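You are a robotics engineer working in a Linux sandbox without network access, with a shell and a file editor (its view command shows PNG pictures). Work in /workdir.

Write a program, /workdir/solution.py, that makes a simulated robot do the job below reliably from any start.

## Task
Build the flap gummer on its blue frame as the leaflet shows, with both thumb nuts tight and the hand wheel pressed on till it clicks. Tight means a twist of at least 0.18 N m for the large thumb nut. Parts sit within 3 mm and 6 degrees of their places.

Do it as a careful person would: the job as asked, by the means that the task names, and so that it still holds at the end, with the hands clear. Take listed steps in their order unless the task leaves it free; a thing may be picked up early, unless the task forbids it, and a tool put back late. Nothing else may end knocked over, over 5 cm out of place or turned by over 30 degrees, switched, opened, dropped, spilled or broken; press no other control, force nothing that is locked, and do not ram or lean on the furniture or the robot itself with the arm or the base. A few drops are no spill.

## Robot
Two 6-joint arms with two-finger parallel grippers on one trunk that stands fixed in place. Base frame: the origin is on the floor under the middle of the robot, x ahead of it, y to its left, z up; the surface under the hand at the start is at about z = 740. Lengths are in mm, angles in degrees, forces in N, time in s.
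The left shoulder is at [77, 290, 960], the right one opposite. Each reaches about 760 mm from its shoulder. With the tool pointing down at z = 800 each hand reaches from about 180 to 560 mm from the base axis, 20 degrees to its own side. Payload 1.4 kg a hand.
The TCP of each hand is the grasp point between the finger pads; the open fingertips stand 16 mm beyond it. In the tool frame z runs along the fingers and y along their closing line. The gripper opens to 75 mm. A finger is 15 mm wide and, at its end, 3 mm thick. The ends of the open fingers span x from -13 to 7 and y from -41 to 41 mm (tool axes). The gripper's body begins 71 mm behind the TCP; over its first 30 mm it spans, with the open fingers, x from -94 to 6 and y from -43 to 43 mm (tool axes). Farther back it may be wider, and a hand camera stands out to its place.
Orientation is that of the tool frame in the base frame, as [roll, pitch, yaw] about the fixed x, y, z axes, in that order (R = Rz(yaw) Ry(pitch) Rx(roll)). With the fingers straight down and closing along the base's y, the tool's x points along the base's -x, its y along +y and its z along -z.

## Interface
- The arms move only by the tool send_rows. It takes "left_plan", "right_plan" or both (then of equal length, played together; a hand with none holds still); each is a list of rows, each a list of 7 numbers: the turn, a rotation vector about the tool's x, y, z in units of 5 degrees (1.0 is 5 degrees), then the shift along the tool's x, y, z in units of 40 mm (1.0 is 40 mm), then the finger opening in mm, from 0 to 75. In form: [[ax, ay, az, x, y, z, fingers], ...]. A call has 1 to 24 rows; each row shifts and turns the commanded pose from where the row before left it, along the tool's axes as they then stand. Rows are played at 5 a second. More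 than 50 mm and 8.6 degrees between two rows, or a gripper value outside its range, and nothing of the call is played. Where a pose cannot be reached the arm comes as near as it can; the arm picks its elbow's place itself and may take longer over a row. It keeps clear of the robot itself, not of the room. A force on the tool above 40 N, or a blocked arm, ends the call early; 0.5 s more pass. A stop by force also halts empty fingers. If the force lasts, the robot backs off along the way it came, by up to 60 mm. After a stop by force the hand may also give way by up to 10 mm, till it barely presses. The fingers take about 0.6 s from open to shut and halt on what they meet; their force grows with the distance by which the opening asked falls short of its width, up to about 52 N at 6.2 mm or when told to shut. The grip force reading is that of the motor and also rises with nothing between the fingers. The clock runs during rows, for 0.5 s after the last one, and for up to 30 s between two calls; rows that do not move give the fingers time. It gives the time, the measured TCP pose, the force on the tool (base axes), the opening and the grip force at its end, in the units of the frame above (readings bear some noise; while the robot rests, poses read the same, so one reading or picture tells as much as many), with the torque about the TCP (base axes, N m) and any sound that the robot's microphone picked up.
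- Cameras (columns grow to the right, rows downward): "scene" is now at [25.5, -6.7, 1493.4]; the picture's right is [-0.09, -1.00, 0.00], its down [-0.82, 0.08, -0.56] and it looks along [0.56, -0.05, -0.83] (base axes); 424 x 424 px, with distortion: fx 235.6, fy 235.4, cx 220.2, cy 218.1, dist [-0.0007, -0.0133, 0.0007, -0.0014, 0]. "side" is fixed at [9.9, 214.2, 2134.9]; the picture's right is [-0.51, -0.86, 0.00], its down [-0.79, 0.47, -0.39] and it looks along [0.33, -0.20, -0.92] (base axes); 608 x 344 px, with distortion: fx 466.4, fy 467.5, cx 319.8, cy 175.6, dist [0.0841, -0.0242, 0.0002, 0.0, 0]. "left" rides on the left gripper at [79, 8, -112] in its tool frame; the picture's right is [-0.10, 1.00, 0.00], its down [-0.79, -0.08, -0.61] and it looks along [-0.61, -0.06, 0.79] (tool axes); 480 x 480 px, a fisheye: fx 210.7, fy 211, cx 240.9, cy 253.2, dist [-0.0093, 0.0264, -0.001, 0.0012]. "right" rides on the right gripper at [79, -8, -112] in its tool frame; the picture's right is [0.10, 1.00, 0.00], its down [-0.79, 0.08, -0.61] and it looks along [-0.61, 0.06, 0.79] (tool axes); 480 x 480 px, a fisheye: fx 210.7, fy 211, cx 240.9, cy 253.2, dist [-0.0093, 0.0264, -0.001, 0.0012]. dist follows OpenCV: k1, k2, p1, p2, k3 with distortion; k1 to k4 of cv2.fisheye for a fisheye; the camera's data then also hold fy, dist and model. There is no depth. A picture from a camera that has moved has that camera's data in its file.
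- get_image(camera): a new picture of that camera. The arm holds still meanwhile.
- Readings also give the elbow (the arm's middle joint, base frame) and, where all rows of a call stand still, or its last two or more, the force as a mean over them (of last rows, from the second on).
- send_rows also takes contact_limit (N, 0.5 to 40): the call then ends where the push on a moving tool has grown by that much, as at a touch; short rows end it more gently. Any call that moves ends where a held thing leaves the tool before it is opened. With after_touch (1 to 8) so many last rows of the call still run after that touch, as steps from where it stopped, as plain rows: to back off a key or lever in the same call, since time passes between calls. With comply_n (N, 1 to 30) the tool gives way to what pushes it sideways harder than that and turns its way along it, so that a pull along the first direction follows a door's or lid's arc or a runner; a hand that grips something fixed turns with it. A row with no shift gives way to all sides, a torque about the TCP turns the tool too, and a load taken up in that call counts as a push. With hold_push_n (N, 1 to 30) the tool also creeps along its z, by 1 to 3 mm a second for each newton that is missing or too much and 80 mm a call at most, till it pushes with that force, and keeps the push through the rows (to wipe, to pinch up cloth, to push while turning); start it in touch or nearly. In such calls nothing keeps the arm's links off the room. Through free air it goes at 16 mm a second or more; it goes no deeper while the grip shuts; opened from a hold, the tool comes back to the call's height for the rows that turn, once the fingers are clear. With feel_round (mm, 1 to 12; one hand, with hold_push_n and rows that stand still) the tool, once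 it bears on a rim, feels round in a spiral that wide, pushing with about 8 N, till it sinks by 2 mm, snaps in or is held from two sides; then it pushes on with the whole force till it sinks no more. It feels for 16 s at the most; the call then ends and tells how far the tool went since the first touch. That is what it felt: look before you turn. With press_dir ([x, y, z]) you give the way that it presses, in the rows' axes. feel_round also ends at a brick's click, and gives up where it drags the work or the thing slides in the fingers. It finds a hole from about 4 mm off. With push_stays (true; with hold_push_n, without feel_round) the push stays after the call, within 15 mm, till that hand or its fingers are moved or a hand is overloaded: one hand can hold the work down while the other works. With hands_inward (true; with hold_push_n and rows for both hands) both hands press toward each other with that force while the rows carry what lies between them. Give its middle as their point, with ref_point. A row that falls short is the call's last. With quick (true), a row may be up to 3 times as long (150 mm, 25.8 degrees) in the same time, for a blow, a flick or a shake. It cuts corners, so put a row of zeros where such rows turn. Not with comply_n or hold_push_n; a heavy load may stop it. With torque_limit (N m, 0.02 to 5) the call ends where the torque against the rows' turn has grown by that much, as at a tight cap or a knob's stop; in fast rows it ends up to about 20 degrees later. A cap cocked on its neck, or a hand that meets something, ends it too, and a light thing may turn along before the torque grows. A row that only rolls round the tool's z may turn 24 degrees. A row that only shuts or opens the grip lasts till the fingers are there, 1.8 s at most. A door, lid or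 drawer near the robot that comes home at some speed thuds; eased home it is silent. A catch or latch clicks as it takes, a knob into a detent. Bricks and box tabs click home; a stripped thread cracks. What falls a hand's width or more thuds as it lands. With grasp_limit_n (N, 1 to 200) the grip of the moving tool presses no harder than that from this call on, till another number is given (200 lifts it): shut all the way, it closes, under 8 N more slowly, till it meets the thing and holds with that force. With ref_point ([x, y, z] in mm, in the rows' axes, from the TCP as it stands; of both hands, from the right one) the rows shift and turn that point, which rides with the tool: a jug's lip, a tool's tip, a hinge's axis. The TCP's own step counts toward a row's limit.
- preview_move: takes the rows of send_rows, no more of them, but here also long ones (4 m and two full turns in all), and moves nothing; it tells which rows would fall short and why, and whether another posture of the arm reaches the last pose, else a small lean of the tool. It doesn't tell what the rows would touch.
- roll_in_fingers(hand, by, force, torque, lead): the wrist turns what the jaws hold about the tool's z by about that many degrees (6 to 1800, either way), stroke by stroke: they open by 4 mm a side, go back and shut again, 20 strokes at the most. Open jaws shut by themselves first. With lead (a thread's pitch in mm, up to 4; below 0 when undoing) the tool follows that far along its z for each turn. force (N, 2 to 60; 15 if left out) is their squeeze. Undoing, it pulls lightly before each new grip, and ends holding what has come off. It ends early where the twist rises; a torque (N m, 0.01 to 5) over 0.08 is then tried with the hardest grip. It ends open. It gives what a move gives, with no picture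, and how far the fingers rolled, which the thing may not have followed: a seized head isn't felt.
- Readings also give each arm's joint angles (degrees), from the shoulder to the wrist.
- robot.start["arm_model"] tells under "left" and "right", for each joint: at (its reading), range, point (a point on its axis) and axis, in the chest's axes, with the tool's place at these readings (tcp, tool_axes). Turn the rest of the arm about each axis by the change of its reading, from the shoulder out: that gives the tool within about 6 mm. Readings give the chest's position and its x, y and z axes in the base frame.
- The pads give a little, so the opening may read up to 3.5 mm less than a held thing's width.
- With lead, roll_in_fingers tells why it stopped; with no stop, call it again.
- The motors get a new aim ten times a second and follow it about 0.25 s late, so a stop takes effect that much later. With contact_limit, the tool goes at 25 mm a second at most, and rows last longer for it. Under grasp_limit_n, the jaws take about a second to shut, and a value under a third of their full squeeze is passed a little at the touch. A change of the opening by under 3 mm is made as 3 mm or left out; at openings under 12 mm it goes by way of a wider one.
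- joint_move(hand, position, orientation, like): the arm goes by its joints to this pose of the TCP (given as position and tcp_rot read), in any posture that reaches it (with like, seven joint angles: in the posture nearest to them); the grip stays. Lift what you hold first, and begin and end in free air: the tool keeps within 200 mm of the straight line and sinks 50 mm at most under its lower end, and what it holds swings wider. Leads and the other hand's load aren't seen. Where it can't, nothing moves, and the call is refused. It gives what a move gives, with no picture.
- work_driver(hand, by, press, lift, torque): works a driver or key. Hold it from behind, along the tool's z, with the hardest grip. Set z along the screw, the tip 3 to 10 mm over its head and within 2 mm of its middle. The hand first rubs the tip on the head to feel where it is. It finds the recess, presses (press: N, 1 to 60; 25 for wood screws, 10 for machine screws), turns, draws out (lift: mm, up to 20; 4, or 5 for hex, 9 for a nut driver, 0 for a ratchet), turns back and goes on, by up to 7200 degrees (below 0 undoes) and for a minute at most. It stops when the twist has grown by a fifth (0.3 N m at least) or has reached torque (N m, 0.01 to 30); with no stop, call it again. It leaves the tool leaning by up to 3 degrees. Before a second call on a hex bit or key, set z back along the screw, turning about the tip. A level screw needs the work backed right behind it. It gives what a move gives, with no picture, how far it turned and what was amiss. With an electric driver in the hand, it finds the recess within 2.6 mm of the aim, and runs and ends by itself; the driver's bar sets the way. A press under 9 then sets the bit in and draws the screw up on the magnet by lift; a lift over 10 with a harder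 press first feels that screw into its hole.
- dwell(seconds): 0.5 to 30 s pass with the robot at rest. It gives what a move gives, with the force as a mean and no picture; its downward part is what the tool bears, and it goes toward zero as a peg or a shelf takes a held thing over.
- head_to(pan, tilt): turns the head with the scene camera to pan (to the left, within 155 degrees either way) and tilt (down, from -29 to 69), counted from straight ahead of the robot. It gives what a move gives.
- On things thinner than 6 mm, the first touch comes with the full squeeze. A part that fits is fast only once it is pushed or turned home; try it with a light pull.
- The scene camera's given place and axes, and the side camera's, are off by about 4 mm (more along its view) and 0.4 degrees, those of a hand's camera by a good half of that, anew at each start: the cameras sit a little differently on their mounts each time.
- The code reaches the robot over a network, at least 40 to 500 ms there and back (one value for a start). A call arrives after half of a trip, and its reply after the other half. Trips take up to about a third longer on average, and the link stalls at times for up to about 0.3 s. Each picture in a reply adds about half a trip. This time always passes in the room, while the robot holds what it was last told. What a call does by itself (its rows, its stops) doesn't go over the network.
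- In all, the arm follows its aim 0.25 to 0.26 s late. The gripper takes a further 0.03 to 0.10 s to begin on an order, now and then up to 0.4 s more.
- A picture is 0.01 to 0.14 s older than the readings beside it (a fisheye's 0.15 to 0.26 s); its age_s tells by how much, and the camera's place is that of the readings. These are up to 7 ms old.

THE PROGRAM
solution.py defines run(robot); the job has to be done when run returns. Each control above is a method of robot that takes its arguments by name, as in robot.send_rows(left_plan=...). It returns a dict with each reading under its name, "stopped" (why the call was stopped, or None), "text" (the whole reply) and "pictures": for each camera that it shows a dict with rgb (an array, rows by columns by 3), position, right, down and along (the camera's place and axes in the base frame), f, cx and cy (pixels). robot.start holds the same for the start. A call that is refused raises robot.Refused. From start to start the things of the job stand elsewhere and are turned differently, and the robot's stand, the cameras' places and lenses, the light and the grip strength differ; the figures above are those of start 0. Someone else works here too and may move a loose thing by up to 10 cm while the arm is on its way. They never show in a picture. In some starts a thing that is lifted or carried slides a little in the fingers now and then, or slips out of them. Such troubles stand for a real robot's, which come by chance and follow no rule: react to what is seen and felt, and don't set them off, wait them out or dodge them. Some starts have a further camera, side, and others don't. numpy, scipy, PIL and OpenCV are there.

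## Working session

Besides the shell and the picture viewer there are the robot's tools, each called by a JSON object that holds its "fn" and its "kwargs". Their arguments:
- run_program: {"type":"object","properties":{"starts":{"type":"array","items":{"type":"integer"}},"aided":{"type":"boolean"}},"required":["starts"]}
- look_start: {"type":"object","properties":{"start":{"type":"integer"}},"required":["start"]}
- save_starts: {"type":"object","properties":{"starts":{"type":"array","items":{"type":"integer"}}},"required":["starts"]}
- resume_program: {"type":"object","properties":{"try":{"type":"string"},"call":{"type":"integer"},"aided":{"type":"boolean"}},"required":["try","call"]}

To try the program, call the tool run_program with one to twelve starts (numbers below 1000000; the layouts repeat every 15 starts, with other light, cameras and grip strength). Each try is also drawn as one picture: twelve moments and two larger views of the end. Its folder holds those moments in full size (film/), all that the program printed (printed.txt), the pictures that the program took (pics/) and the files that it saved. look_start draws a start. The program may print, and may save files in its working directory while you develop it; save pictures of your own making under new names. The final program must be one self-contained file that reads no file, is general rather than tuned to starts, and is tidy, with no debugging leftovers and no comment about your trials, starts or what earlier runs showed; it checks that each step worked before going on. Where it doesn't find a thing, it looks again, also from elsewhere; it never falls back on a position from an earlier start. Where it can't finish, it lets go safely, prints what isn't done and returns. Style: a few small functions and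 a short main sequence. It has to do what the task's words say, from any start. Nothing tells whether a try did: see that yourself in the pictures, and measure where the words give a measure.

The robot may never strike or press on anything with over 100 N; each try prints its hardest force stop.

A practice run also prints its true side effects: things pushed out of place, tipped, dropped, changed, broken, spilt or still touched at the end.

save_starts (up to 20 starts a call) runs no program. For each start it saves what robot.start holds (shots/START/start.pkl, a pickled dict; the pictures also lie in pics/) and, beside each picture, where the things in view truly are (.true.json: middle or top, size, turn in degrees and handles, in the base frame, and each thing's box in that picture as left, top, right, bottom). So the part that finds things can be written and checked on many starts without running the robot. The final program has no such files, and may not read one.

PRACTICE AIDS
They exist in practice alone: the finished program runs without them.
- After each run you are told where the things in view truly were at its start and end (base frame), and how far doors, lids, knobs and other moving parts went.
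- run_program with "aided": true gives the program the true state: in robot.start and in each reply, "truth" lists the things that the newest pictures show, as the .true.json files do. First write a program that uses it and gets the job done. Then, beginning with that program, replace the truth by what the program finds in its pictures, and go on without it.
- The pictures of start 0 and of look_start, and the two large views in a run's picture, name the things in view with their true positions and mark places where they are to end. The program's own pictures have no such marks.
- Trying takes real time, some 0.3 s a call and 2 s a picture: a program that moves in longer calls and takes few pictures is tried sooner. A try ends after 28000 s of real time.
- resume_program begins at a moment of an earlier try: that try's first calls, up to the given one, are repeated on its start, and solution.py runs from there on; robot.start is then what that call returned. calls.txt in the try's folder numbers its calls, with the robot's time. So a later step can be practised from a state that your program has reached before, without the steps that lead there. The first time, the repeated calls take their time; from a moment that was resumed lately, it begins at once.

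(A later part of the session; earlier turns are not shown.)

```bash
cd /workdir; cat src/c_vision.py src/d_arm.py
```

```text
# ---------------------------------------------------------------- seeing

def tint(rgb):
    red, green, blue = np.moveaxis(rgb, -1, 0)
    light = (red + green + blue) / 3 + .2
    return np.stack([(red - blue) / light, (green - (red + blue) / 2) / light, np.log(np.maximum(light, .1) / 1.2)], -1)


def cast(scene, rays):
    """Depth, colour and normal at which rays from the camera meet the scene: (shape, pose in the camera) pairs."""
    normals = np.vstack([shape.normals @ where[:3, :3].T for shape, where in scene]).astype(np.float32)
    offsets = np.concatenate([shape.offsets + shape.normals @ where[:3, :3].T @ where[:3, 3] for shape, where in scene])
    solids = [solid for shape, _ in scene for solid in shape.solids]
    first = np.cumsum([0] + [len(solid.offsets) for solid in solids[:-1]])
    slope = rays.astype(np.float32) @ normals.T + np.float32(1e-9)
    reach, far = (offsets - .03).astype(np.float32) / slope, np.float32(1e9)
    enter = np.where(slope < 0, reach, -far)
    near = np.maximum.reduceat(enter, first, 1)
    near[(near > np.minimum.reduceat(np.where(slope < 0, far, reach), first, 1)) | (near < 0)] = far
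    depth, colours = near.min(1), np.array([solid.colour for solid in solids])
    return depth, np.where(depth < far, colours[near.argmin(1)], 0), normals[(enter == depth[:, None]).argmax(1)]


class View:
    """A picture of a hand's fisheye camera, balanced on the grey gripper so that the bench is about 1, 1, 1."""

    def __init__(self, picture, hand):
        self.hand, self.joints = hand, hand.joints
        self.focal, self.centre = np.float32([(picture["f"], picture["fy"]), (picture["cx"], picture["cy"])])
        self.bend = np.float32([*picture["dist"][::-1], 1])
        self.gripper = Shape(*finger(-1, hand.gap, 1.2), *finger(1, hand.gap, 1.2), *PALM, step=50)
        grey = picture["rgb"][400:450, 215:265].mean((0, 1)) + 1
        self.white = 100 * grey / grey.mean() * [1.025, 1.01, .965]
        self.raw = picture["rgb"]

    @property
    @functools.lru_cache(5)
    def rgb(self):
        return np.float32(self.raw / self.white)

    @property
    def pose(self):
        return self.hand.tool_at(self.joints) @ self.hand.mount

    def project(self, points):
        """Pixels of points in the camera's axes."""
        off = norm(points[..., :2])[..., None] + 1e-9
        angle = np.arctan2(off, points[..., 2:])
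        return points[..., :2] / off * angle * np.polyval(self.bend, angle ** 2) * self.focal + self.centre

    def rays(self, pixels):
        flat = (pixels - self.centre) / self.focal
        angle = off = norm(flat)[..., None] + 1e-9
        for _ in range(8):
            angle = off / np.polyval(self.bend, angle ** 2)
        return np.concatenate([flat / off * np.sin(angle), np.cos(angle)], -1)

    def inside(self, pixels):
        return ((pixels > 3) & (pixels < len(self.raw) - 4)).all(-1) & (norm(pixels - self.centre) < 235)

    def hidden(self, pixels):
        """Whether the gripper covers these pixels."""
        mask = np.zeros(self.raw.shape[:2], np.uint8)
        for solid in self.gripper.solids:
            for face in solid.faces:
                cv2.fillConvexPoly(mask, self.project(carry(inv(self.hand.mount), face)).round().astype(np.int32), 1)
        return cv2.remap(cv2.dilate(mask, np.ones((11, 11))), pixels.astype(np.float32), None, cv2.INTER_NEAREST) > 0

    def sample(self, pixels, smooth=cv2.INTER_LINEAR):
        return cv2.remap(self.rgb, pixels.astype(np.float32), None, smooth)

    def scene(self, shape, where, others):
        """The shape, the gripper and such other things as lie in line with the shape, in the camera's axes."""
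        if others is None:
            return [(shape, inv(self.pose) @ where)]
        back = inv(self.pose)
        scene = [(s, back @ p) for s, p in [(shape, where), *[(o.shape, o.pose) for o in others]]]
        middles = np.array([carry(p, s.middle)[0] for s, p in scene])
        sizes = np.arcsin(np.minimum([s.radius for s, _ in scene] / norm(middles), 1))
        near = np.arccos(np.clip(unit(middles) @ unit(middles[0]), -1, 1)) < sizes + sizes[0]
        return [*itertools.compress(scene, near), (self.gripper, inv(self.hand.mount))]


class Edges:
    """The edges of a shape that should show in a view, and the steps of colour that are due across them."""

    def __init__(self, view, shape, where, others, most=800):
        scene = view.scene(shape, where, others)
        self.view, self.pose = view, scene[0][1]
        points, tangents, bevels = shape.outline(inv(self.pose)[:3, 3])
        seen = carry(self.pose, points)
        keep = np.flatnonzero(view.inside(view.project(seen)))
        keep = keep[np.linspace(0, len(keep) - 1, min(len(keep), most)).astype(int)]
        keep = keep[cast(scene, unit(seen[keep]))[0] > norm(seen[keep]) - 1 - 4 * bevels[keep]]
        if len(keep) < 8:
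            raise Trouble("the thing is out of sight")
        pixels = view.project(seen[keep])
        across = unit(view.project(seen[keep] + .1 * tangents[keep] @ self.pose[:3, :3].T) - pixels) @ [[0, 1], [-1, 0]]
        gap = (.9 + 95 * bevels[keep] / norm(seen[keep]))[:, None] * across
        (_, a, facing_a), (_, b, facing_b) = (cast(scene, view.rays(pixels + s * gap)) for s in BOTH)
        real = ((a != b) | ((facing_a * facing_b).sum(1) < .8)) & (a + b > 0) & (a != FINGER) & (b != FINGER)
        if real.sum() < 8:
            raise Trouble("the thing is hidden")
        self.points, self.pixels, self.across = points[keep[real]], pixels[real], across[real]
        step = np.nan_to_num(TINTS[b[real]] - TINTS[a[real]])
        hue = norm(step[:, :2])[:, None]
        self.due = np.where(hue > .3, step * [1, 1, 0] / (.4 * hue ** 2 + 1e-6), np.sign(step) * [0, 0, 6.5])
        self.worth = np.where(self.due.any(1), 1, .5)
        sorts = 64 * np.maximum(a, b)[real] + 4 * np.minimum(a, b)[real] + np.abs(tangents[keep[real]]).argmax(1)
        self.rarity = (np.bincount(sorts)[sorts] + 6.0) ** -.6

    def share(self, weights):
        """How much of the edges these weights stand for; each sort of edge has a say, however short it is."""
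        return self.rarity @ weights / (self.rarity @ self.worth + .5)

    def contrast(self, before, after):
        agree = np.clip(np.einsum("ijk,ik->ij", tint(after) - tint(before), self.due), 0, 1)
        step = norm(after - before) / (np.einsum("ijk->ij", after + before) / 3 + .6)
        return np.where(self.worth[:, None] < 1, .5, agree) * step ** 2 / (step ** 2 + .12 ** 2)

    def search(self, reach):
        """Lists the steps in the picture along each edge's normal, with their weights."""
        offsets = np.arange(-reach - 1.5, reach + 1.6, .5)
        lines = self.pixels[:, None] + offsets[:, None] * self.across[:, None]
        along = (self.across @ [[0, 1], [-1, 0]])[:, None]
        colours = sum(self.view.sample(lines + s * along, cv2.INTER_CUBIC) for s in (-.8, 0, .8)) / 3
        steps = norm(colours[:, 2:] - colours[:, :-2])
        a, b, c = steps[:, 1:-3], steps[:, 2:-2], steps[:, 3:-1]
        peak = (b > a) & (b >= c)
        self.offsets = offsets[3:-3] + peak * .25 * (a - c) / np.minimum(a - 2 * b + c, -1e-6)
        self.weights = peak * self.contrast(colours[:, :-6], colours[:, 6:])

    def match(self, moved, blur):
        weights = self.weights * np.exp(-(self.offsets - moved[:, None]) ** 2 / (2 * blur ** 2))
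        best = np.arange(len(moved)), weights.argmax(1)
        return self.offsets[best] - moved, weights[best]

    def slopes(self):
        """How far each edge moves in the picture when the shape turns or shifts in its own axes."""
        seen = carry(self.pose, self.points)
        slope = np.stack([((self.view.project(seen + .01 * axis) - self.pixels) * self.across).sum(1) * 100
                          for axis in self.pose[:3, :3].T], 1)
        return np.hstack([np.radians(np.cross(self.points, slope)), slope])

    def best_slide(self, reach):
        """The pixel of the edges' middle before and after the slide that lays them best on the picture, and a score."""
        stride = 1 + reach // 12
        slides = np.mgrid[-reach:reach + 1:stride, -reach:reach + 1:stride].reshape(2, -1).T
        sides = (self.view.sample((self.pixels + s * (.5 + .7 * stride) * self.across)[:, None] + slides) for s in BOTH)
        scores = self.share(self.contrast(*sides))
        return self.pixels.mean(0) + [(0, 0), slides[scores.argmax()]], scores.max()


def slide(view, shape, guess, reach, others=()):
    """Moves the shape level by up to about reach, to where its edges agree best with the picture."""
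    edges = Edges(view, shape, guess, others, 250)
    middle = carry(guess, edges.points.mean(0))[0] - view.pose[:3, 3]
    pixels, score = edges.best_slide(int(reach * view.focal[0] / norm(middle)) + 1)
    old, new = (ray * middle[2] / min(ray[2], -.1) for ray in view.rays(pixels) @ view.pose[:3, :3].T)
    return shift(*(new - old)[:2]) @ guess, score


class Fit:
    """A shape's pose as seen in a view, the share of its edges that were found, and how certain the pose is."""

    def __init__(self, view, where, share, certainty):
        self.view, self.in_camera, self.share, self.certainty = view, inv(view.pose) @ where, share, certainty

    @property
    def pose(self):
        return self.view.pose @ self.in_camera


def refine(view, shape, guess, spread, others=(), blurs=(3, 1.5, .8), start=None):
    """Lays the shape's edges on the picture. spread: how far off the guess may be, as turns and shifts in the
    shape's axes."""
    where, trust = guess if start is None else start, np.diag(1 / np.square(spread, dtype=float))
    for blur in blurs:
        edges = Edges(view, shape, where, others)
        edges.search(int(2 * blur + 1.5))
        slopes, strayed, change = edges.slopes(), difference(guess, where), np.zeros(6)
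        for narrowing in (1, 1, .8, .8, .6, .6, .6):
            errors, weights = edges.match(slopes @ change, blur * narrowing)
            pull = slopes.T * weights * min(4, 400 / len(weights))
            change += np.linalg.solve(pull @ slopes + trust, pull @ errors - trust @ (change + strayed))
        where = where @ nudge(change)
    return Fit(view, where, edges.share(edges.match(slopes @ change, 1)[1]), pull @ slopes)



# ---------------------------------------------------------------- arms

LOWEST = np.array([-145, -88, -72, -178, -80, -118.0])
HIGHEST = np.array([145, 118, 85, -2, 80, 118.0])
UPPER_ARM, FOREARM, WRIST, TOOL = np.array([(0, 0, 264), (245, 0, 60), (0, 0, -74), (-44, 0, -166.3)])
# For each joint: its stiffness in N mm a degree, the middle and half the width of the band of aims in which friction
# holds it, by how much it scatters in a small step, and by how many rows it trails the shoulder.
STIFFNESS = np.array([1400, 1400, 1400, 175, 175, 175])
SAG, SLACK = np.array([0, -.3, -.15, 0, 0, 0]), np.array([.33, 1.5, .85, 1.1, 1.1, .8])
SCATTER, LAG = np.array([.07, .25, .25, .14, .1, .12]), np.array([0, 0, 0, .6, .6, .6])


def links(side, joints):
    """The poses of elbow, wrist and tool for the joint angles of the left (side 1) or right (-1) arm."""
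    swing, shoulder, elbow, pitch, roll, spin = np.moveaxis(joints, -1, 0)
    elbow = (shift(60, 300 * side, 960) @ pose(about("z", swing)) @ pose(about("y", shoulder), (20, 0, 0))
             @ pose(about("y", elbow), UPPER_ARM))
    wrist = elbow @ pose(about("y", pitch), FOREARM)
    return elbow, wrist, wrist @ pose(about("x", roll) @ about("z", spin), WRIST) @ pose(DOWN, TOOL)


def inverse(side, tool):
    """The joint angles for one or many poses of the tool; out of reach, the elbow's goes beyond its range."""
    rotation = tool[..., :3, :3] @ DOWN
    x, y, z = np.moveaxis(tool[..., :3, 3] - rotation @ TOOL - [60, 300 * side, 960], -1, 0)
    swing = np.arctan2(y, x)
    cos, sin = np.cos(swing)[..., None], np.sin(swing)[..., None]
    ahead, aside = cos * rotation[..., 0, :] + sin * rotation[..., 1, :], cos * rotation[..., 1, :] - sin * rotation[..., 0, :]
    pitch = np.arctan2(ahead[..., 2], rotation[..., 2, 2])
    x, z, upper, fore = np.hypot(x, y) - 20 + 74 * np.sin(pitch), z + 74 * np.cos(pitch), norm(UPPER_ARM), norm(FOREARM)
    bend = np.arccos(np.clip((x * x + z * z - upper ** 2 - fore ** 2) / (2 * upper * fore), -1, 1))
    shoulder = np.arctan2(x, z) - np.arctan2(fore * np.sin(bend), upper + fore * np.cos(bend))
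    elbow = bend - np.arctan2(FOREARM[0], FOREARM[2])
    return np.degrees(np.stack([swing, shoulder, elbow, pitch - shoulder - elbow, -np.arcsin(aside[..., 2].clip(-1, 1)),
                                np.arctan2(aside[..., 0], aside[..., 1])], -1))


class Hand:
    """One arm with its gripper and camera. It is steered by its joint angles, which are soft and stick."""

    def __init__(self, robot, name):
        self.robot, self.name, self.side = robot, name, 1 if name == "left" else -1
        self.shoulder = np.array([60, 300 * self.side, 960])
        self.offsets, self.sag, self.slack = np.zeros(6), SAG, SLACK
        self.lead, self.opening, self.held, self.heard = np.zeros(6), 75.0, None, ""
        self.read(robot.start)
        self.aim = self.joints
        camera = robot.start["pictures"][name]
        axes = turn(rotvec(np.transpose([camera["right"], camera["down"], camera["along"]])))
        self.mount = inv(self.pose) @ pose(axes, camera["position"])

    def read(self, reply):
        name, side = self.name, self.side
        rough = np.delete(reply[name + "_joint angles"], 2) * [-side, 1, 1, 1, side, side] - [0, 0, 90, 90, 90 * side, 0]
        rotation = Rotation.from_euler("xyz", reply[name + "_tcp_rot"], degrees=True).as_matrix()
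        self.joints = np.clip(inverse(side, pose(rotation, reply[name + "_position"])), rough - .1, rough + .1)
        self.gap, self.reply = reply[name + "_width"], reply
        self.heard += "".join(row for row in reply["text"].splitlines() if "heard" in row)

    def tool_at(self, joints):
        return links(self.side, joints + self.offsets)[2]

    @property
    def pose(self):
        return self.tool_at(self.joints)

    @property
    def eye(self):
        return (self.pose @ self.mount)[:3, 3]

    @property
    def gripping(self):
        return self.gap > 2 and self.reply[self.name + "_grip_force"] > 4

    def joints_for(self, tool):
        return inverse(self.side, tool) - self.offsets

    def margin(self, tool):
        """How far the joints stay from the ends of their ranges at these poses; the elbow's counts less."""
        joints = self.joints_for(tool)
        return (np.minimum(joints - LOWEST, HIGHEST - joints) * [1, 1, .5, 1, 1, 1]).min(-1)

    def nearest(self, tool):
        """The joint angles for a pose, which is leant outward as far as the reach demands."""
        axis = unit(np.cross(tool[:3, 3] - self.shoulder, UP))
        leant = pose(turn(np.outer(np.arange(0, 60, .5), axis)) @ tool[:3, :3], tool[:3, 3])
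        return np.clip(self.joints_for(leant[np.minimum(self.margin(leant), 1.5).argmax()]), LOWEST, HIGHEST)

    def hull(self, joints, gap):
        """Points on fingers, gripper and forearm."""
        elbow, wrist, tool = links(self.side, joints + self.offsets)
        under = [(x, y, z) for x, z in ((40, -35), (100, 15), (160, 25), (220, 20)) for y in (-25, 25)]
        motors = [(x, y, z) for x in (-95, -30, 35) for y in (-30, 30) for z in (-105, -30)]
        gripper = np.vstack([finger_points(round(gap)), HOUSING])
        return np.concatenate([carry(tool, gripper), carry(elbow, under), carry(wrist, motors)], -2)

    def slopes(self, joints, place):
        """How the tool turns, and how a place on it shifts, for a degree of each joint."""
        tools = self.tool_at(joints + np.eye(7, 6, -1) / 100)
        marks = tools @ inv(tools[0]) @ shift(*place)
        return difference(marks[0], marks[1:]) * 100

    def look(self):
        return View(self.robot.get_image(camera=self.name)["pictures"][self.name], self)

    def jump(self, joints):
        """Goes by the joints; afterwards the aim is known for certain."""
        goal = links(self.side, joints)[2]
        angles = Rotation.from_matrix(goal[:3, :3]).as_euler("xyz", degrees=True)
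        self.read(self.robot.joint_move(hand=self.name, position=goal[:3, 3].tolist(), orientation=angles.tolist()))
        self.aim = joints

    def rows(self, aims):
        """The rows that lead the aim through these joint angles."""
        rows = []
        for aim in np.clip(aims, LOWEST, HIGHEST):
            for count in itertools.count(1):
                poses = links(self.side, np.linspace(self.aim, aim, count + 1))[2]
                steps = difference(poses[:-1], poses[1:])
                if norm(steps[:, :3]).max() < 8.4 and norm(steps[:, 3:]).max() < 48:
                    break
            rows += [[*step.tolist(), float(self.opening)] for step in steps / [5, 5, 5, 40, 40, 40]]
            self.aim = aim
        return rows

    def play(self, aims, again=True):
        rows = self.rows(aims)
        for first in range(0, len(rows), 24):
            self.read(self.robot.send_rows(**{self.name + "_plan": rows[first:first + 24]}))
            if self.reply["stopped"] or "out of reach" in self.reply["text"]:
                reason = self.reply["stopped"] or "out of reach"
                self.jump(self.joints)
                if again and "left the tool" in reason and self.gripping:
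                    return self.play(aims[norm(np.array(aims) - self.aim).argmin():], False)
                raise Trouble(f"the {self.name} arm was stopped: {reason}")

    def give(self, joints, place, force, torque=(0, 0, 0)):
        """By how much the joints give way when the tool exerts a force at a place, and a torque in N mm."""
        slopes = self.slopes(joints, place)
        return (np.degrees(slopes[:, 3:]) @ force + slopes[:, :3] @ torque) / STIFFNESS

    def bias(self, joints):
        """By how much the aim has to lead the joints to bear the arm and what it holds, and to push as intended."""
        if not self.held:
            return self.sag + self.lead
        place = (self.tool_at(joints) @ self.held.local)[:3, 3]
        return self.sag + self.lead + self.give(joints, place, UP * KINDS[self.held.kind].weight)

    def follow(self, path, free=True):
        """Drags the joints through these angles, then lets them rest in the middle of their friction. In free air,
        what they fall short by corrects the idea of that friction."""
        aims, start, stuck, way = [], self.joints, self.joints, np.zeros(6)
        for goal, speed in zip(path, np.gradient([start, *path, path[-1]], axis=0)[1:]):
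            moving = np.abs(goal - stuck) > .08
            way, stuck = np.where(moving, np.sign(goal - stuck), way), np.where(moving, goal, stuck)
            rest = stuck + self.bias(stuck)
            aims.append(rest + way * self.slack + LAG * speed)
        self.play([*aims, *[rest + way * self.slack] * 2, rest])
        if free:
            short = np.clip(way * (stuck - self.joints), -.8, .8)
            short = np.where(np.abs(self.joints - start) < .1, np.maximum(short, .3 * SLACK * np.abs(way)), short)
            self.slack = np.clip(self.slack + .4 * short, .7 * SLACK, 1.8 * SLACK)
            self.sag = np.clip(self.sag + .3 * short * way, SAG - SLACK, SAG + SLACK)

    def glide(self, path, pace=1.0, free=True):
        """Follows a path of joint angles with a soft start and stop; pace 1 is about 170 mm a second."""
        path = np.vstack([self.joints, *path])
        tools = self.tool_at(path)
        steps = difference(tools[:-1], tools[1:])
        gone = np.cumsum([0, *np.maximum(norm(steps[:, :3]) / 6.5, norm(steps[:, 3:]) / 34) + 1e-6]) / pace
        count = int(gone[-1] + min(4, 1 + 2 * gone[-1]))
        speeds = np.minimum(np.minimum(np.arange(count), np.arange(count)[::-1]) + .7, 3.5)
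        times = np.cumsum(speeds) / speeds.sum() * gone[-1]
        self.follow(np.transpose([np.interp(times, gone, angles) for angles in path.T]), free)

    def way(self, start, goal):
        return [self.nearest(tool) for tool in line(start, goal)]

    def move(self, goal, pace=1.0, free=True):
        self.glide(self.way(self.pose, goal), pace, free)

    def grip(self, opening):
        rows, self.opening = 3 + int(abs(opening - self.gap) / 25), opening
        self.play([self.joints + self.bias(self.joints)] * rows)

    def settle(self, goal, place, spread, dip=False, tries=6):
        """Brings the tool to a pose with as few joints as will do. spread: the turns and the shifts at a place
        that are tolerable. With dip the shoulder stays, so that the goal is reached later by that joint alone."""
        for _ in range(tries):
            here = carry(self.pose @ inv(goal), place)[0]
            error = np.r_[rotvec(goal @ inv(self.pose)), place - here] / spread
            slopes, choices = self.slopes(self.joints, here) / spread, []
            for moved in itertools.product((0, 1), (1,) if dip else (0, 1), *[(0, 1)] * 4):
                step = np.linalg.lstsq(slopes.T * moved, error, rcond=None)[0]
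                noise = SCATTER * norm(slopes) * moved * [1, not dip, 1, 1, 1, 1]
                choices.append((norm(error - step @ slopes) ** 2 + noise @ noise + .2 * sum(moved), step))
            step = min(choices, key=lambda choice: choice[0])[1] * [1, not dip, 1, 1, 1, 1]
            if np.abs(step).max() < .08 or choices[0][0] < 1.2:
                return
            self.follow([self.joints + step + np.sign(step.round(3)) * .05])

    def dip(self, place, depth):
        """Lowers a place on the tool by the shoulder alone, which keeps the other joints' errors out of it."""
        angle = -depth / self.slopes(self.joints, place)[1, 5]
        self.glide([self.joints + np.eye(6)[1] * angle], .1, False)
```

```bash
cd /workdir; cat src/e_finding.py src/f_planning.py
```

```text
# ---------------------------------------------------------------- finding things

LYING = np.array([1.5, 1.5, 10, 10, 10, 5])
CELL = 2.0


class TopView:
    """A view laid flat on the bench, as if seen from straight above."""

    def __init__(self, view, size=460):
        self.view, self.eye, self.size = view, view.pose[:3, 3], size
        ahead = view.pose[:3, :3] @ [0, -.35, .94]
        middle = self.eye[:2] + 200 * ahead[:2]
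        steps = (np.arange(size) - size / 2) * CELL
        self.steps = np.float32(middle[:, None] + steps)
        pixels = view.project(carry(inv(view.pose).astype(np.float32), self.grid))
        rgb, self.seen = view.sample(pixels), view.inside(pixels) & ~view.hidden(pixels)
        around = cv2.medianBlur((rgb.mean(-1) * 100).clip(0, 255).astype(np.uint8), 81).astype(np.float32) / 100
        self.tint = np.float16(tint(rgb / around.clip(.6, 1.5)[..., None]))
        slope = ((cv2.Sobel(rgb, -1, 1, 0) + 1j * cv2.Sobel(rgb, -1, 0, 1)) ** 2).sum(-1) / (rgb.mean(-1) + .3) ** 2
        slope *= self.seen / (np.abs(slope) + 1)
        self.slope = cv2.GaussianBlur(slope.real, (0, 0), .8) + 1j * cv2.GaussianBlur(slope.imag, (0, 0), .8)
        self.seen &= norm(self.grid - self.eye) < 560
        self.plain = self.seen & (np.abs(self.slope) < .08) & (np.abs(tint(rgb)) < [.2, .08, .55]).all(-1)
        self.busy = self.seen & (cv2.blur(np.abs(self.slope), (25, 25)) > .03)

    @property
    def grid(self):
        return np.dstack(np.broadcast_arrays(self.steps[0], self.steps[1][:, None], np.float32(BENCH)))

    def at(self, chart, places):
        return cv2.remap(np.uint8(chart), np.float32(places - self.steps[:, 0]) / CELL, None, cv2.INTER_NEAREST)

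    def shows(self, place, radius):
        """Whether most of the bench around a place is in this view."""
        return self.at(self.seen, place[:2] + radius * np.array([[(0, 0), (.7, 0), (-.7, 0), (0, .7), (0, -.7)]])).sum() > 3

    def candidates(self, kind, most, bench=None):
        """Likely poses of a kind of thing, with scores for its colour and outline."""
        _, rest, level, colour, symmetry = KINDS[kind][:5]
        shape, wanted = SHAPES[kind], np.array(COLOURS[colour], np.float32)
        scale = (self.eye[2] - BENCH) / (self.eye[2] - BENCH - rest - level)
        off = ((self.tint - wanted) / np.float32([.15 + .3 * abs(wanted[0]), .2, .6]))[..., np.isfinite(wanted)]
        alike = self.seen * np.exp(-(off ** 2).sum(-1) / 2)
        level_points = np.abs(shape.points[:, 2] - level) < (16 if kind == "block" else .5)
        rim = np.flatnonzero(level_points & (np.abs(shape.tangents[:, 2]) < .1))
        rim = rim[np.linspace(0, len(rim) - 1, 40).astype(int)]
        body = np.vstack([solid.corners for solid in shape.solids if solid.colour == list(COLOURS).index(colour)])
        area = body.min(0) + np.ptp(body, axis=0) * np.mgrid[.2:.8:4j, .2:.8:3j, 0:1].reshape(3, -1).T
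        possible = self.busy & (cv2.dilate(alike, np.ones((int(shape.radius / 6) + 1,) * 2)) > .5)
        spots = np.flatnonzero(possible & (bench.at(bench.top, self.grid) if bench else True))[::1 + int(shape.radius / 35)].astype(np.int32)
        yaws = np.arange(0, symmetry or 1, 30 if kind in ("frame", "block") else 400 / shape.radius)
        scores = np.zeros((len(yaws), len(spots)), np.float32)
        for score, rotation in zip(scores, about("z", yaws)):
            on_rim, on_area = (np.int32(np.round(points @ rotation.T * scale / CELL) @ [1, self.size, 0])[:, None] + spots
                               for points in (shape.points[rim], area))
            due = -np.conj(shape.tangents[rim] @ rotation.T @ [1, 1j, 0]).astype(np.complex64) ** 2
            outline = (due @ self.slope.take(on_rim, mode="clip")).real / len(rim)
            score += (outline + (colour != "steel") * .3) * alike.take(on_area, mode="clip").mean(0)
        places = self.eye + (self.grid.reshape(-1, 3)[spots] - self.eye) / scale - level * UP
        best, found = scores.max(0), []
        while len(found) < most and (best > .17).any():
            i = best.argmax()
            found.append((pose(about("z", yaws[scores[:, i].argmax()]), places[i]), best[i]))
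            best = best * (norm(places - places[i]) > max(25, shape.radius / 2))
        return found


def in_axes(where, spread):
    """A spread of turns and shifts along the base's axes, in the axes of a pose."""
    return np.sqrt(np.square(spread, dtype=float).reshape(2, 3) @ where[:3, :3] ** 2).ravel()


def examine(view, kind, guess, reach=8, others=(), spread=LYING, yaws=None):
    """The best fit of a thing near a guess whose turn is uncertain."""
    shape = SHAPES[kind]
    middle = shift(*carry(guess, shape.middle)[0])
    yaws = yaws or range(0, KINDS[kind].period or 1, 15 if kind in ("frame", "block") else 180)
    try:
        slid = sorted((slide(view, shape, middle @ pose(about("z", yaw)) @ inv(middle) @ guess, reach, others) for yaw in yaws),
                      key=lambda item: -item[1])
        blurs = (4, 3, 1.5, .8) if shape.radius > 60 else (2, 1.2, .8)
        return max((refine(view, shape, where, in_axes(where, spread), others, blurs) for where, _ in slid[:2]),
                   key=lambda fit: fit.share)
    except Trouble:
        return Fit(view, guess, 0, None)


def agreeing(kind, fits, within):
    """The mean share of those fits that agree with each other, and the good ones among them."""
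    if not fits:
        return 0, []
    off = np.array([[difference(a.pose, alike(kind, b.pose, a.pose)) for b in fits] for a in fits])
    agree, shares = (norm(off[..., 3:]) < within) & (norm(off[..., :3]) < 15), np.array([fit.share for fit in fits])
    shares = shares * agree[(agree @ shares ** 4).argmax()]
    return shares.sum() / (len(fits) + .5), [fits[i] for i in np.argsort(-shares) if shares[i] > .7 * shares.max()]


def frame_fits(views, others=()):
    """Fits of the frame in all the views that show it, even if the cameras' places are still rough."""
    tops, rough = [TopView(view) for view in views], np.array([5, 5, 10, 25, 25, 20])
    fits = [examine(top.view, "frame", guess, 40, others, rough) for top in tops for guess, _ in top.candidates("frame", 2)]
    best = max(fits, key=lambda fit: fit.share, default=None)
    if best is None or best.share < .3:
        raise Trouble("the frame is not to be seen")
    guess = levelled("frame", best.pose)
    fits += [examine(top.view, "frame", guess, 50, others, rough, (-7, 0, 7)) for top in tops if top.shows(guess[:3, 3], 60)]
    return agreeing("frame", list({fit.view: fit for fit in sorted(fits, key=lambda fit: fit.share)}.values()), 60)[1]


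def nearest_views(tops, place, radius):
    return [top.view for top in sorted(tops, key=lambda top: norm(top.eye - place)) if top.shows(place, radius)]


def confirm(tops, kind, guess, others=(), most=4, yaws=None):
    """Fits a thing in the nearest views that show its place."""
    radius = SHAPES[kind].radius
    views = nearest_views(tops, guess[:3, 3], radius)[:most]
    return agreeing(kind, [examine(view, kind, guess, 9 + radius / 6, others, yaws=yaws) for view in views], 20)


def identify(tops, kind, place, others, ways):
    """Tries a thing in these stances, and turned all ways, at a place where something shows. Gives a sighting."""
    radius = SHAPES[kind].radius
    turns = [range(0, 360 if way[2, 2] < .9 else KINDS[kind].period or 1, int(np.clip(600 / radius, 7, 20))) for way in ways]
    fits = [examine(view, kind, on_bench(*place[:2], 0) @ way, 14 + radius / 5, others, yaws=yaws)
            for view in nearest_views(tops, place, radius)[:2] for way, yaws in zip(ways, turns)]
    tried = [confirm(tops, kind, levelled(kind, fit.pose), others, 3, [0])
             for fit in sorted(fits, key=lambda fit: -fit.share)[:3] if fit.share > .2]
    share, fits = max(tried, key=lambda item: item[0], default=(0, []))
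    return share, kind, fits


def sightings(tops, bench, kinds, others=()):
    """Things of these kinds in the top views, each as its support, its kind and its fits."""
    found = []
    for kind in kinds:
        count, groups = KINDS[kind].count, []
        rest = sorted((item for top in tops for item in top.candidates(kind, count + 1, bench)), key=lambda item: -item[1])
        while rest:
            same = norm(np.array([(guess - rest[0][0])[:2, 3] for guess, _ in rest])) < 15 + SHAPES[kind].radius * .4
            group, rest = (list(itertools.compress(rest, which)) for which in (same, ~same))
            groups.append((sum(score for _, score in group[:3]), group[0][0]))
        groups = [(score, guess) for score, guess in groups if "roller" in kind or bench.around(Thing(kind, guess).corners, far=40) > .3]
        for score, guess in sorted(groups, key=lambda item: -item[0])[:count + 3]:
            share, fits = confirm(tops, kind, guess, others)
            found.append((share * score ** .5, kind, fits))
    return found


class Bench:
    """A map of the bench: what lies behind its front edge, and where its top shows bare."""
    STEP, SIZE = 4, 500

    def __init__(self, tops, frame):
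        self.places = np.float32((np.mgrid[:self.SIZE, :self.SIZE][::-1].transpose(1, 2, 0) - self.SIZE / 2) * self.STEP)
        seen, plain = self.votes(tops)
        hull = ConvexHull(self.places[self.joined(plain > .55 * seen, frame)])
        lengths = norm(np.diff(hull.points[hull.simplices], axis=1))[:, 0]
        front = hull.equations[(lengths * hull.equations[:, 2].clip(-1, 1)).argmax()]
        self.top = self.places @ front[:2] + front[2] < 0
        self.bare, self.strange = self.top & (plain > .3 * seen), self.top

    def joined(self, chart, frame):
        """The part of a chart that hangs together with the frame's place."""
        labels = cv2.connectedComponents(cv2.erode(np.uint8(chart), np.ones((3, 3))) | self.covered([frame.corners], 50))[1]
        return labels == self.at(labels, frame.place)

    def votes(self, tops, things=()):
        """For each cell, in how many views it shows beside these things, and in how many it looks plain."""
        seen = plain = 0
        for top in tops:
            rays = [thing.corners - top.eye for thing in things]
            free = 1 - self.covered([top.eye + ray * (BENCH - top.eye[2]) / np.minimum(ray[:, 2:], -40) for ray in rays], 8)
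            seen, plain = seen + free * top.at(top.seen, self.places), plain + free * top.at(top.plain, self.places)
        return seen, plain

    def spots(self, tops, things):
        """The places of small things in these views which the known things do not explain."""
        seen, plain = self.votes(tops, things)
        strange = cv2.morphologyEx(np.uint8(self.top & (plain < .45 * seen)), cv2.MORPH_OPEN, np.ones((4, 4)))
        _, _, sizes, middles = cv2.connectedComponentsWithStats(strange)
        places = [np.r_[(middle - self.SIZE / 2) * self.STEP, BENCH] for size, middle in zip(sizes, middles) if size[4] < 1200]
        return [place for place in places if self.around(place[None], 44, 68) > .3]

    def cells(self, places):
        return np.int32(places[..., :2] / self.STEP + self.SIZE / 2 + .5).clip(0, self.SIZE - 1)

    def at(self, chart, places):
        return chart[tuple(np.moveaxis(self.cells(places), -1, 0)[::-1])]

    def covered(self, corners, margin=0):
        """The cells under each of these sets of points."""
        chart = np.zeros((self.SIZE, self.SIZE), np.uint8)
        for points in corners:
            cv2.fillConvexPoly(chart, cv2.convexHull(self.cells(points)), 1)
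        return cv2.dilate(chart, cv2.getStructuringElement(cv2.MORPH_ELLIPSE, (margin // self.STEP * 2 + 1,) * 2))

    def around(self, corners, near=16, far=28):
        """How much of the top is bare around these points."""
        return self.bare[self.covered([corners], far) > self.covered([corners], near)].mean()

    def account_for(self, tops, things):
        """What the known things cover or hide counts as bare."""
        seen, plain = self.votes(tops, things)
        bare = (plain > .3 * seen) | self.covered([thing.corners for thing in things], 16) | (seen == 0) & (norm(self.places) < 750)
        self.bare = self.top & self.joined(cv2.morphologyEx(bare, cv2.MORPH_CLOSE, np.ones((4, 4))), things[0])
        self.strange = cv2.dilate(cv2.erode(np.uint8(self.top > self.bare), np.ones((8, 8))), np.ones((20, 20)))

    def room(self, corners, edge=True):
        """For each cell, how far it is from strange things, from these sets of points and from the bench's edge."""
        free = self.bare if edge else self.bare | cv2.dilate(np.uint8(~self.top), np.ones((7, 7)))
        return cv2.distanceTransform(np.uint8(free > self.covered(corners)), cv2.DIST_L2, 5) * self.STEP


def align_camera(hand, views):
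    """Corrects the camera's place on the gripper by how the fingers show in its pictures."""
    fingers = Shape(*finger(-1, hand.gap, colour="black")[:2], *finger(1, hand.gap, colour="black")[:2])
    fits = [refine(view, fingers, hand.tool_at(view.joints), [.2, .2, .2, 3, 3, 3], None, (4, 3, 2, 1, .8)) for view in views]
    best = sorted(fits, key=lambda fit: -fit.share)[:5]
    hand.mount = shift(*-np.median([(hand.mount @ fit.in_camera)[:3, 3] for fit in best], 0)) @ hand.mount


def calibrate(hands, seen):
    """Finds the joints' zero errors, and the things' poses, with which all the fits of each thing agree."""
    things = [thing for thing, _ in seen]
    index, fits = zip(*[(i, fit) for i, (_, fits) in enumerate(seen) for fit in fits])
    views = list({id(fit.view): fit.view for fit in fits}.values())
    start, in_camera = np.array([thing.pose for thing in things]), np.array([fit.in_camera for fit in fits])
    for where, i, fit in zip(in_camera, index, fits):
        where[:] = inv(fit.view.pose) @ alike(things[i].kind, fit.pose, start[i])
    floor = np.diag(np.square([.4, .4, .4, 1.5, 1.5, 1.5]))
    weights = np.array([np.linalg.cholesky(inv(inv(fit.certainty / 4 + 1e-4 * np.eye(6)) + floor)).T for fit in fits])
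    weights[[KINDS[things[i].kind].period == 0 for i in index], :, 2] = 0

    def errors(values):
        for hand, offsets in zip(hands, values[:12].reshape(2, 6)):
            hand.offsets = offsets
        moves = values[12:].reshape(-1, 3)
        poses = pose(about("z", moves[:, 2]) @ start[:, :3, :3], start[:, :3, 3] + moves * [1, 1, 0])
        for thing, where in zip(things, poses):
            thing.put(where)
        cameras = {id(view): view.pose for view in views}
        off = difference(np.array([cameras[id(fit.view)] for fit in fits]) @ in_camera, poses[list(index)])
        return np.r_[np.einsum("ijk,ik->ij", weights, off).ravel(), values[:12] / np.tile([.7, 1, 1, 2, 2, 2], 2), values[12:] / 50]

    values = np.r_[hands[0].offsets, hands[1].offsets, np.zeros(3 * len(things))]
    errors(least_squares(errors, values, loss="soft_l1", x_scale="jac", max_nfev=15).x)


def overlap(a, b):
    """Whether the middle of one thing lies within the outline of the other, or nearly."""
    return any((np.abs(carry(inv(p.pose) @ q.pose, q.shape.middle)[0] - p.shape.middle)
                < p.shape.high - p.shape.middle + 12).all() for p, q in ((a, b), (b, a)))


def newcomer(things, kind, fits):
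    """The thing that these fits show, if one of its kind is missing and its place is not taken."""
    if fits and missing(things, kind):
        new = Thing(kind, levelled(kind, fits[0].pose))
        return None if any(overlap(new, thing) for thing in things if thing.kind in KINDS) else new


def add_things(things, found, least):
    """Adds the likeliest of the sightings; gives the new things with their fits."""
    added = []
    for support, kind, fits in sorted(found, key=lambda item: -item[0]):
        if support > least and (new := newcomer(things, kind, fits)):
            things.append(new)
            added.append((new, fits))
    return added


def missing(things, kind):
    return sum(thing.kind == kind for thing in things) < KINDS[kind].count


def add_furniture(tops, things):
    """Adds the rest under the feed table, and the rack, on which the brass roller lies beside the red one."""
    kinds, added = {thing.kind: thing.pose for thing in things if not thing.on}, []
    if "table" in kinds and "rest" not in kinds:
        things.append(Thing("rest", kinds["table"] @ shift(z=-KINDS["table"].rest)))
    if "red roller" in kinds and missing(things, "brass roller"):
        racks = [Thing("rack", kinds["red roller"] @ shift(0, s * 40, -KINDS["red roller"].rest)) for s in BOTH]
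        tried = [confirm(tops, "brass roller", kinds["red roller"] @ shift(0, s * 80), [*things, rack])
                 for s, rack in zip(BOTH, racks)]
        (share, fits), rack = max(zip(tried, racks), key=lambda item: item[0][0])
        added = add_things(things, [(share, "brass roller", fits)], .15)
        things += [rack] if added and "rack" not in kinds else []
    return added


# ---------------------------------------------------------------- planning

Grasp = collections.namedtuple("Grasp", "tool width cost")
Leg = collections.namedtuple("Leg", "hand grasp opening source target")
PAD = shift(2, 0, -9)


def clearance(points, things):
    """How far each set of points keeps from the things and the robot's mount, which count as solid down to the bench."""
    gaps = np.full(points.shape[:-1], 25.0)
    for thing in [*things, Thing("mount", on_bench(0, 0, 0))]:
        shape, where, corners = thing.shape, thing.pose, thing.corners
        near = ((points > corners.min(0) - [25, 25, 200]) & (points < corners.max(0) + 25)).all(-1)
        if near.any():
            normals = shape.normals @ where[:3, :3].T
            offsets = shape.offsets + normals @ where[:3, 3] + 1e3 * (normals[:, 2] < -.3)
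            outside = points[near].astype(np.float32) @ normals.T.astype(np.float32) - offsets.astype(np.float32)
            gaps[near] = np.minimum(gaps[near], np.maximum.reduceat(outside, shape.first, 1).min(1))
    return gaps.min(-1)


@functools.lru_cache
def grasps(kind):
    """The ways to hold a part, with the tool's pose in the part's axes. Those at 45 degrees also suit a fallen part."""
    found, tip, size = [], finger(1, 0)[0].corners, SHAPES[kind].high
    flips = (0, 180) if KINDS[kind].period == 360 else (0,)
    tilts = (*range(-50, 51, 10), -45, 45, 53, 56, 59, *([-135, 135] if kind == "block" else []))
    for axis, width, height, lowest, reach in KINDS[kind].grips:
        half, usual = size[int(axis == "x")], axis == KINDS[kind].grips[0][0]
        for flip, tilt in itertools.product(flips, tilts):
            offs = {-reach: 5, reach: 5, 0: 0} | ({3 - half: 12} if tilt >= 50 and "roller" not in kind else {})
            for off, cost in offs.items():
                tool = pose(about("y", -tilt) @ DOWN, (off, 0, height)) @ PAD
                x, _, z = carry(tool, tip).T
                beyond = max(0, (x * np.sign(tilt)).max() - half + .5) * np.sign(tilt) * (tilt % 90 == 45)
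                raised = max(0, lowest - z.min()) if abs(tilt) < 90 else min(0, size[2] - .5 - z.max())
                found.append(Grasp(pose(about("z", flip + 90 * (axis == "x"))) @ shift(-beyond, 0, raised) @ tool,
                                   width, cost + 3 * (not usual)))
    return found


def strain(hand, tools, rise):
    """How awkward it is for an arm to take these poses and to rise straight up from them."""
    tilts = np.degrees(np.arccos(-tools[..., 2, 2].clip(-1, 1)))
    costs, able = np.full(tilts.shape, np.inf), tilts < 62
    margins = np.minimum(hand.margin(tools[able]), hand.margin(shift(z=rise) @ tools[able]))
    stretch = np.maximum(-46 - hand.joints_for(tools[able])[..., 2], 0)
    costs[able] = np.where(margins > 1.5, 8 * np.exp(-np.abs(margins) / 8) + stretch / 2, np.inf)
    return costs + (tilts / 40) ** 2


def yielding(hand, tool, force):
    """How far the command has to lead the tool for it to exert a force, as a cost; too long a lead stops the arm."""
    joints = hand.joints_for(tool)
    led = joints + hand.give(joints, tool[:3, 3], force)
    lead = norm((hand.tool_at(led) - tool)[:3, 3])
    return lead / 15 if lead < 120 and (led > LOWEST).all() and (led < HIGHEST).all() else np.inf


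def crowding(hand, tool, gap, things, least):
    """How near the hand comes to the things and the bench at this pose, as a cost."""
    hull = hand.hull(hand.joints_for(tool), gap)
    heights = hull[:, 2] - BENCH
    room = min(clearance(hull, things), np.where(norm(hull - tool[:3, 3]) < 60, 10 * heights + 20, heights - 1).min())
    return 5 * np.exp(-room / 3) if room > least else np.inf


class Station:
    """Places at which a part may rest, with what it costs to have each hand and grasp there. The fingers open by
    play on each side; at a place that is askew, they turn the part by that much as they shut."""

    def __init__(self, hands, kind, places, things, rise=30, play=8, least=2, askew=0):
        self.hands, self.grasps, self.things, self.least = hands, grasps(kind), things, least
        self.poses = np.reshape(places, (-1, 1, 4, 4)) @ symmetries(kind)
        self.tools = self.poses[:, :, None] @ np.array([grasp.tool for grasp in self.grasps])
        askew = np.radians(np.abs(askew) + np.zeros(len(self.poses)))[:, None]
        widths = [grasp.width for grasp in self.grasps] / np.cos(askew) + 15 * np.tan(askew)
        self.openings = np.minimum(widths + 2 * play, 75)
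        extra = np.where(widths < 68, 25 * askew, np.inf)[:, None]
        self.costs = np.array([strain(hand, self.tools, rise) + extra for hand in hands])
        self.checked = np.zeros(self.costs.shape, bool)

    def best(self):
        """The cost for each place and each pair of hand and grasp."""
        return np.hstack(self.costs.min(2))

    def check(self, place, pair):
        """Gives the part's best pose for this pair, and whether its cost already included the crowding."""
        side, grasp = divmod(pair, len(self.grasps))
        at = side, place, self.costs[side, place, :, grasp].argmin(), grasp
        known, self.checked[at] = self.checked[at], True
        if not known:
            self.costs[at] += crowding(self.hands[side], self.tools[at[1:]], self.openings[place, grasp], self.things, self.least)
        return self.poses[at[1:3]], known


def route(*stations):
    """The cheapest way of a part through these stations, as its cost and its legs."""
    hands, ways = stations[0].hands, stations[0].grasps
    price = np.tile([grasp.cost for grasp in ways], len(hands)) + 8
    for _ in range(800):
        totals, choices = np.zeros(1), []
        for here, there in zip(stations, stations[1:]):
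            holding = totals[:, None] + here.best() + price
            arriving = holding.min(0) + there.best()
            totals = arriving.min(1)
            choices.insert(0, (here, there, holding.argmin(0), arriving.argmin(1)))
        if not np.isfinite(totals.min()):
            break
        place, legs, sure = totals.argmin(), [], True
        for here, there, origins, pairs in choices:
            pair, (side, grasp) = pairs[place], divmod(pairs[place], len(ways))
            (target, a), (source, b) = there.check(place, pair), here.check(origins[pair], pair)
            place, sure = origins[pair], sure and a and b
            legs.insert(0, Leg(hands[side], ways[grasp], here.openings[place, grasp], source, target))
        if sure:
            return totals.min(), legs
    return np.inf, []


def start_station(work, part):
    askew = [0] if "roller" in part.kind or not KINDS[part.kind].period else [0, -15, 15, -30, 30, -42, 42]
    places = pose(about("z", askew) @ part.pose[:3, :3], part.place)
    return Station(work.hands, part.kind, places, work.besides(part), askew=askew)


def seat_station(work, kind, where, things):
    """A part's seat. Small parts are best seen from above, a nut needs room to turn and the hand wheel a firm push."""
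    rise = max(KINDS[kind].gates, default=0) + 12 + BENCH - where[2, 3]
    station = Station(work.hands, kind, where, things, max(rise, 25), 3, -2)
    if kind == "nut":
        arcs = np.cumprod([np.roll(station.costs < 9, i, 2) for i in range(14)], 0).sum(0) + .01
        station.costs += 20 / arcs + 200 / arcs.max((2, 3), keepdims=True) - 220 / 14
    if kind in SMALL:
        sight = station.tools[..., :3, :3] @ (inv(PAD) - work.hands[0].mount)[:3, 3]
        station.costs += 8 * np.clip(norm(sight[..., :2]) / np.abs(sight[..., 2]) - .7, 0, 3)
    for at in np.argwhere(np.isfinite(station.costs)) if kind == "wheel" else ():
        station.costs[tuple(at)] += yielding(work.hands[at[0]], station.tools[tuple(at[1:])], -28 * where[:3, 2])
    return station


def free_station(work, part, ways):
    """Free places on the bench at which a part may be set down in these stances."""
    bench, shape, places = work.bench, part.shape, []
    room = bench.room([*work.reserved, *(thing.corners for thing in work.besides(part))])
    reach = np.min([norm(bench.places - hand.shoulder[:2]) for hand in work.hands], 0)
    merit = np.where(room > 20 + shape.high[:2].min(), np.minimum(room - shape.radius, 45) - np.abs(reach - 390) / 6, -np.inf)
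    while len(places) < 36 and merit.max() > -150:
        places.append(bench.places.reshape(-1, 2)[merit.argmax()])
        merit[norm(bench.places - places[-1]) < 50] = -np.inf
    poses = [on_bench(*place, yaw) @ shift(z=-carry(way, shape.corners)[:, 2].min()) @ way
             for place in places for way in ways for yaw in range(0, KINDS[part.kind].period or 1, 30)]
    poses = [where for where in poses if bench.at(room, carry(where, shape.points[::5])).min() > 20]
    return Station(work.hands, part.kind, poses or [on_bench(2000, 0, 0)], work.besides(part))


def plan(work, part, goal, direct=True):
    """The cost and the legs that take a part to its goal, straight or by way of free places."""
    source = start_station(work, part)
    routes = [route(source, goal) if direct else (np.inf, [])]
    if routes[0][0] > 21 and "roller" not in part.kind:
        upright = free_station(work, part, stances(part.kind)[:1])
        first = free_station(work, part, stances(part.kind)[1:3]) if part.pose[2, 2] < -.5 else upright
        routes += [route(source, first, goal)]
        routes += [route(source, first, upright, goal)] if routes[1][0] > 36 else []
    return min(routes, key=lambda item: item[0])
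```

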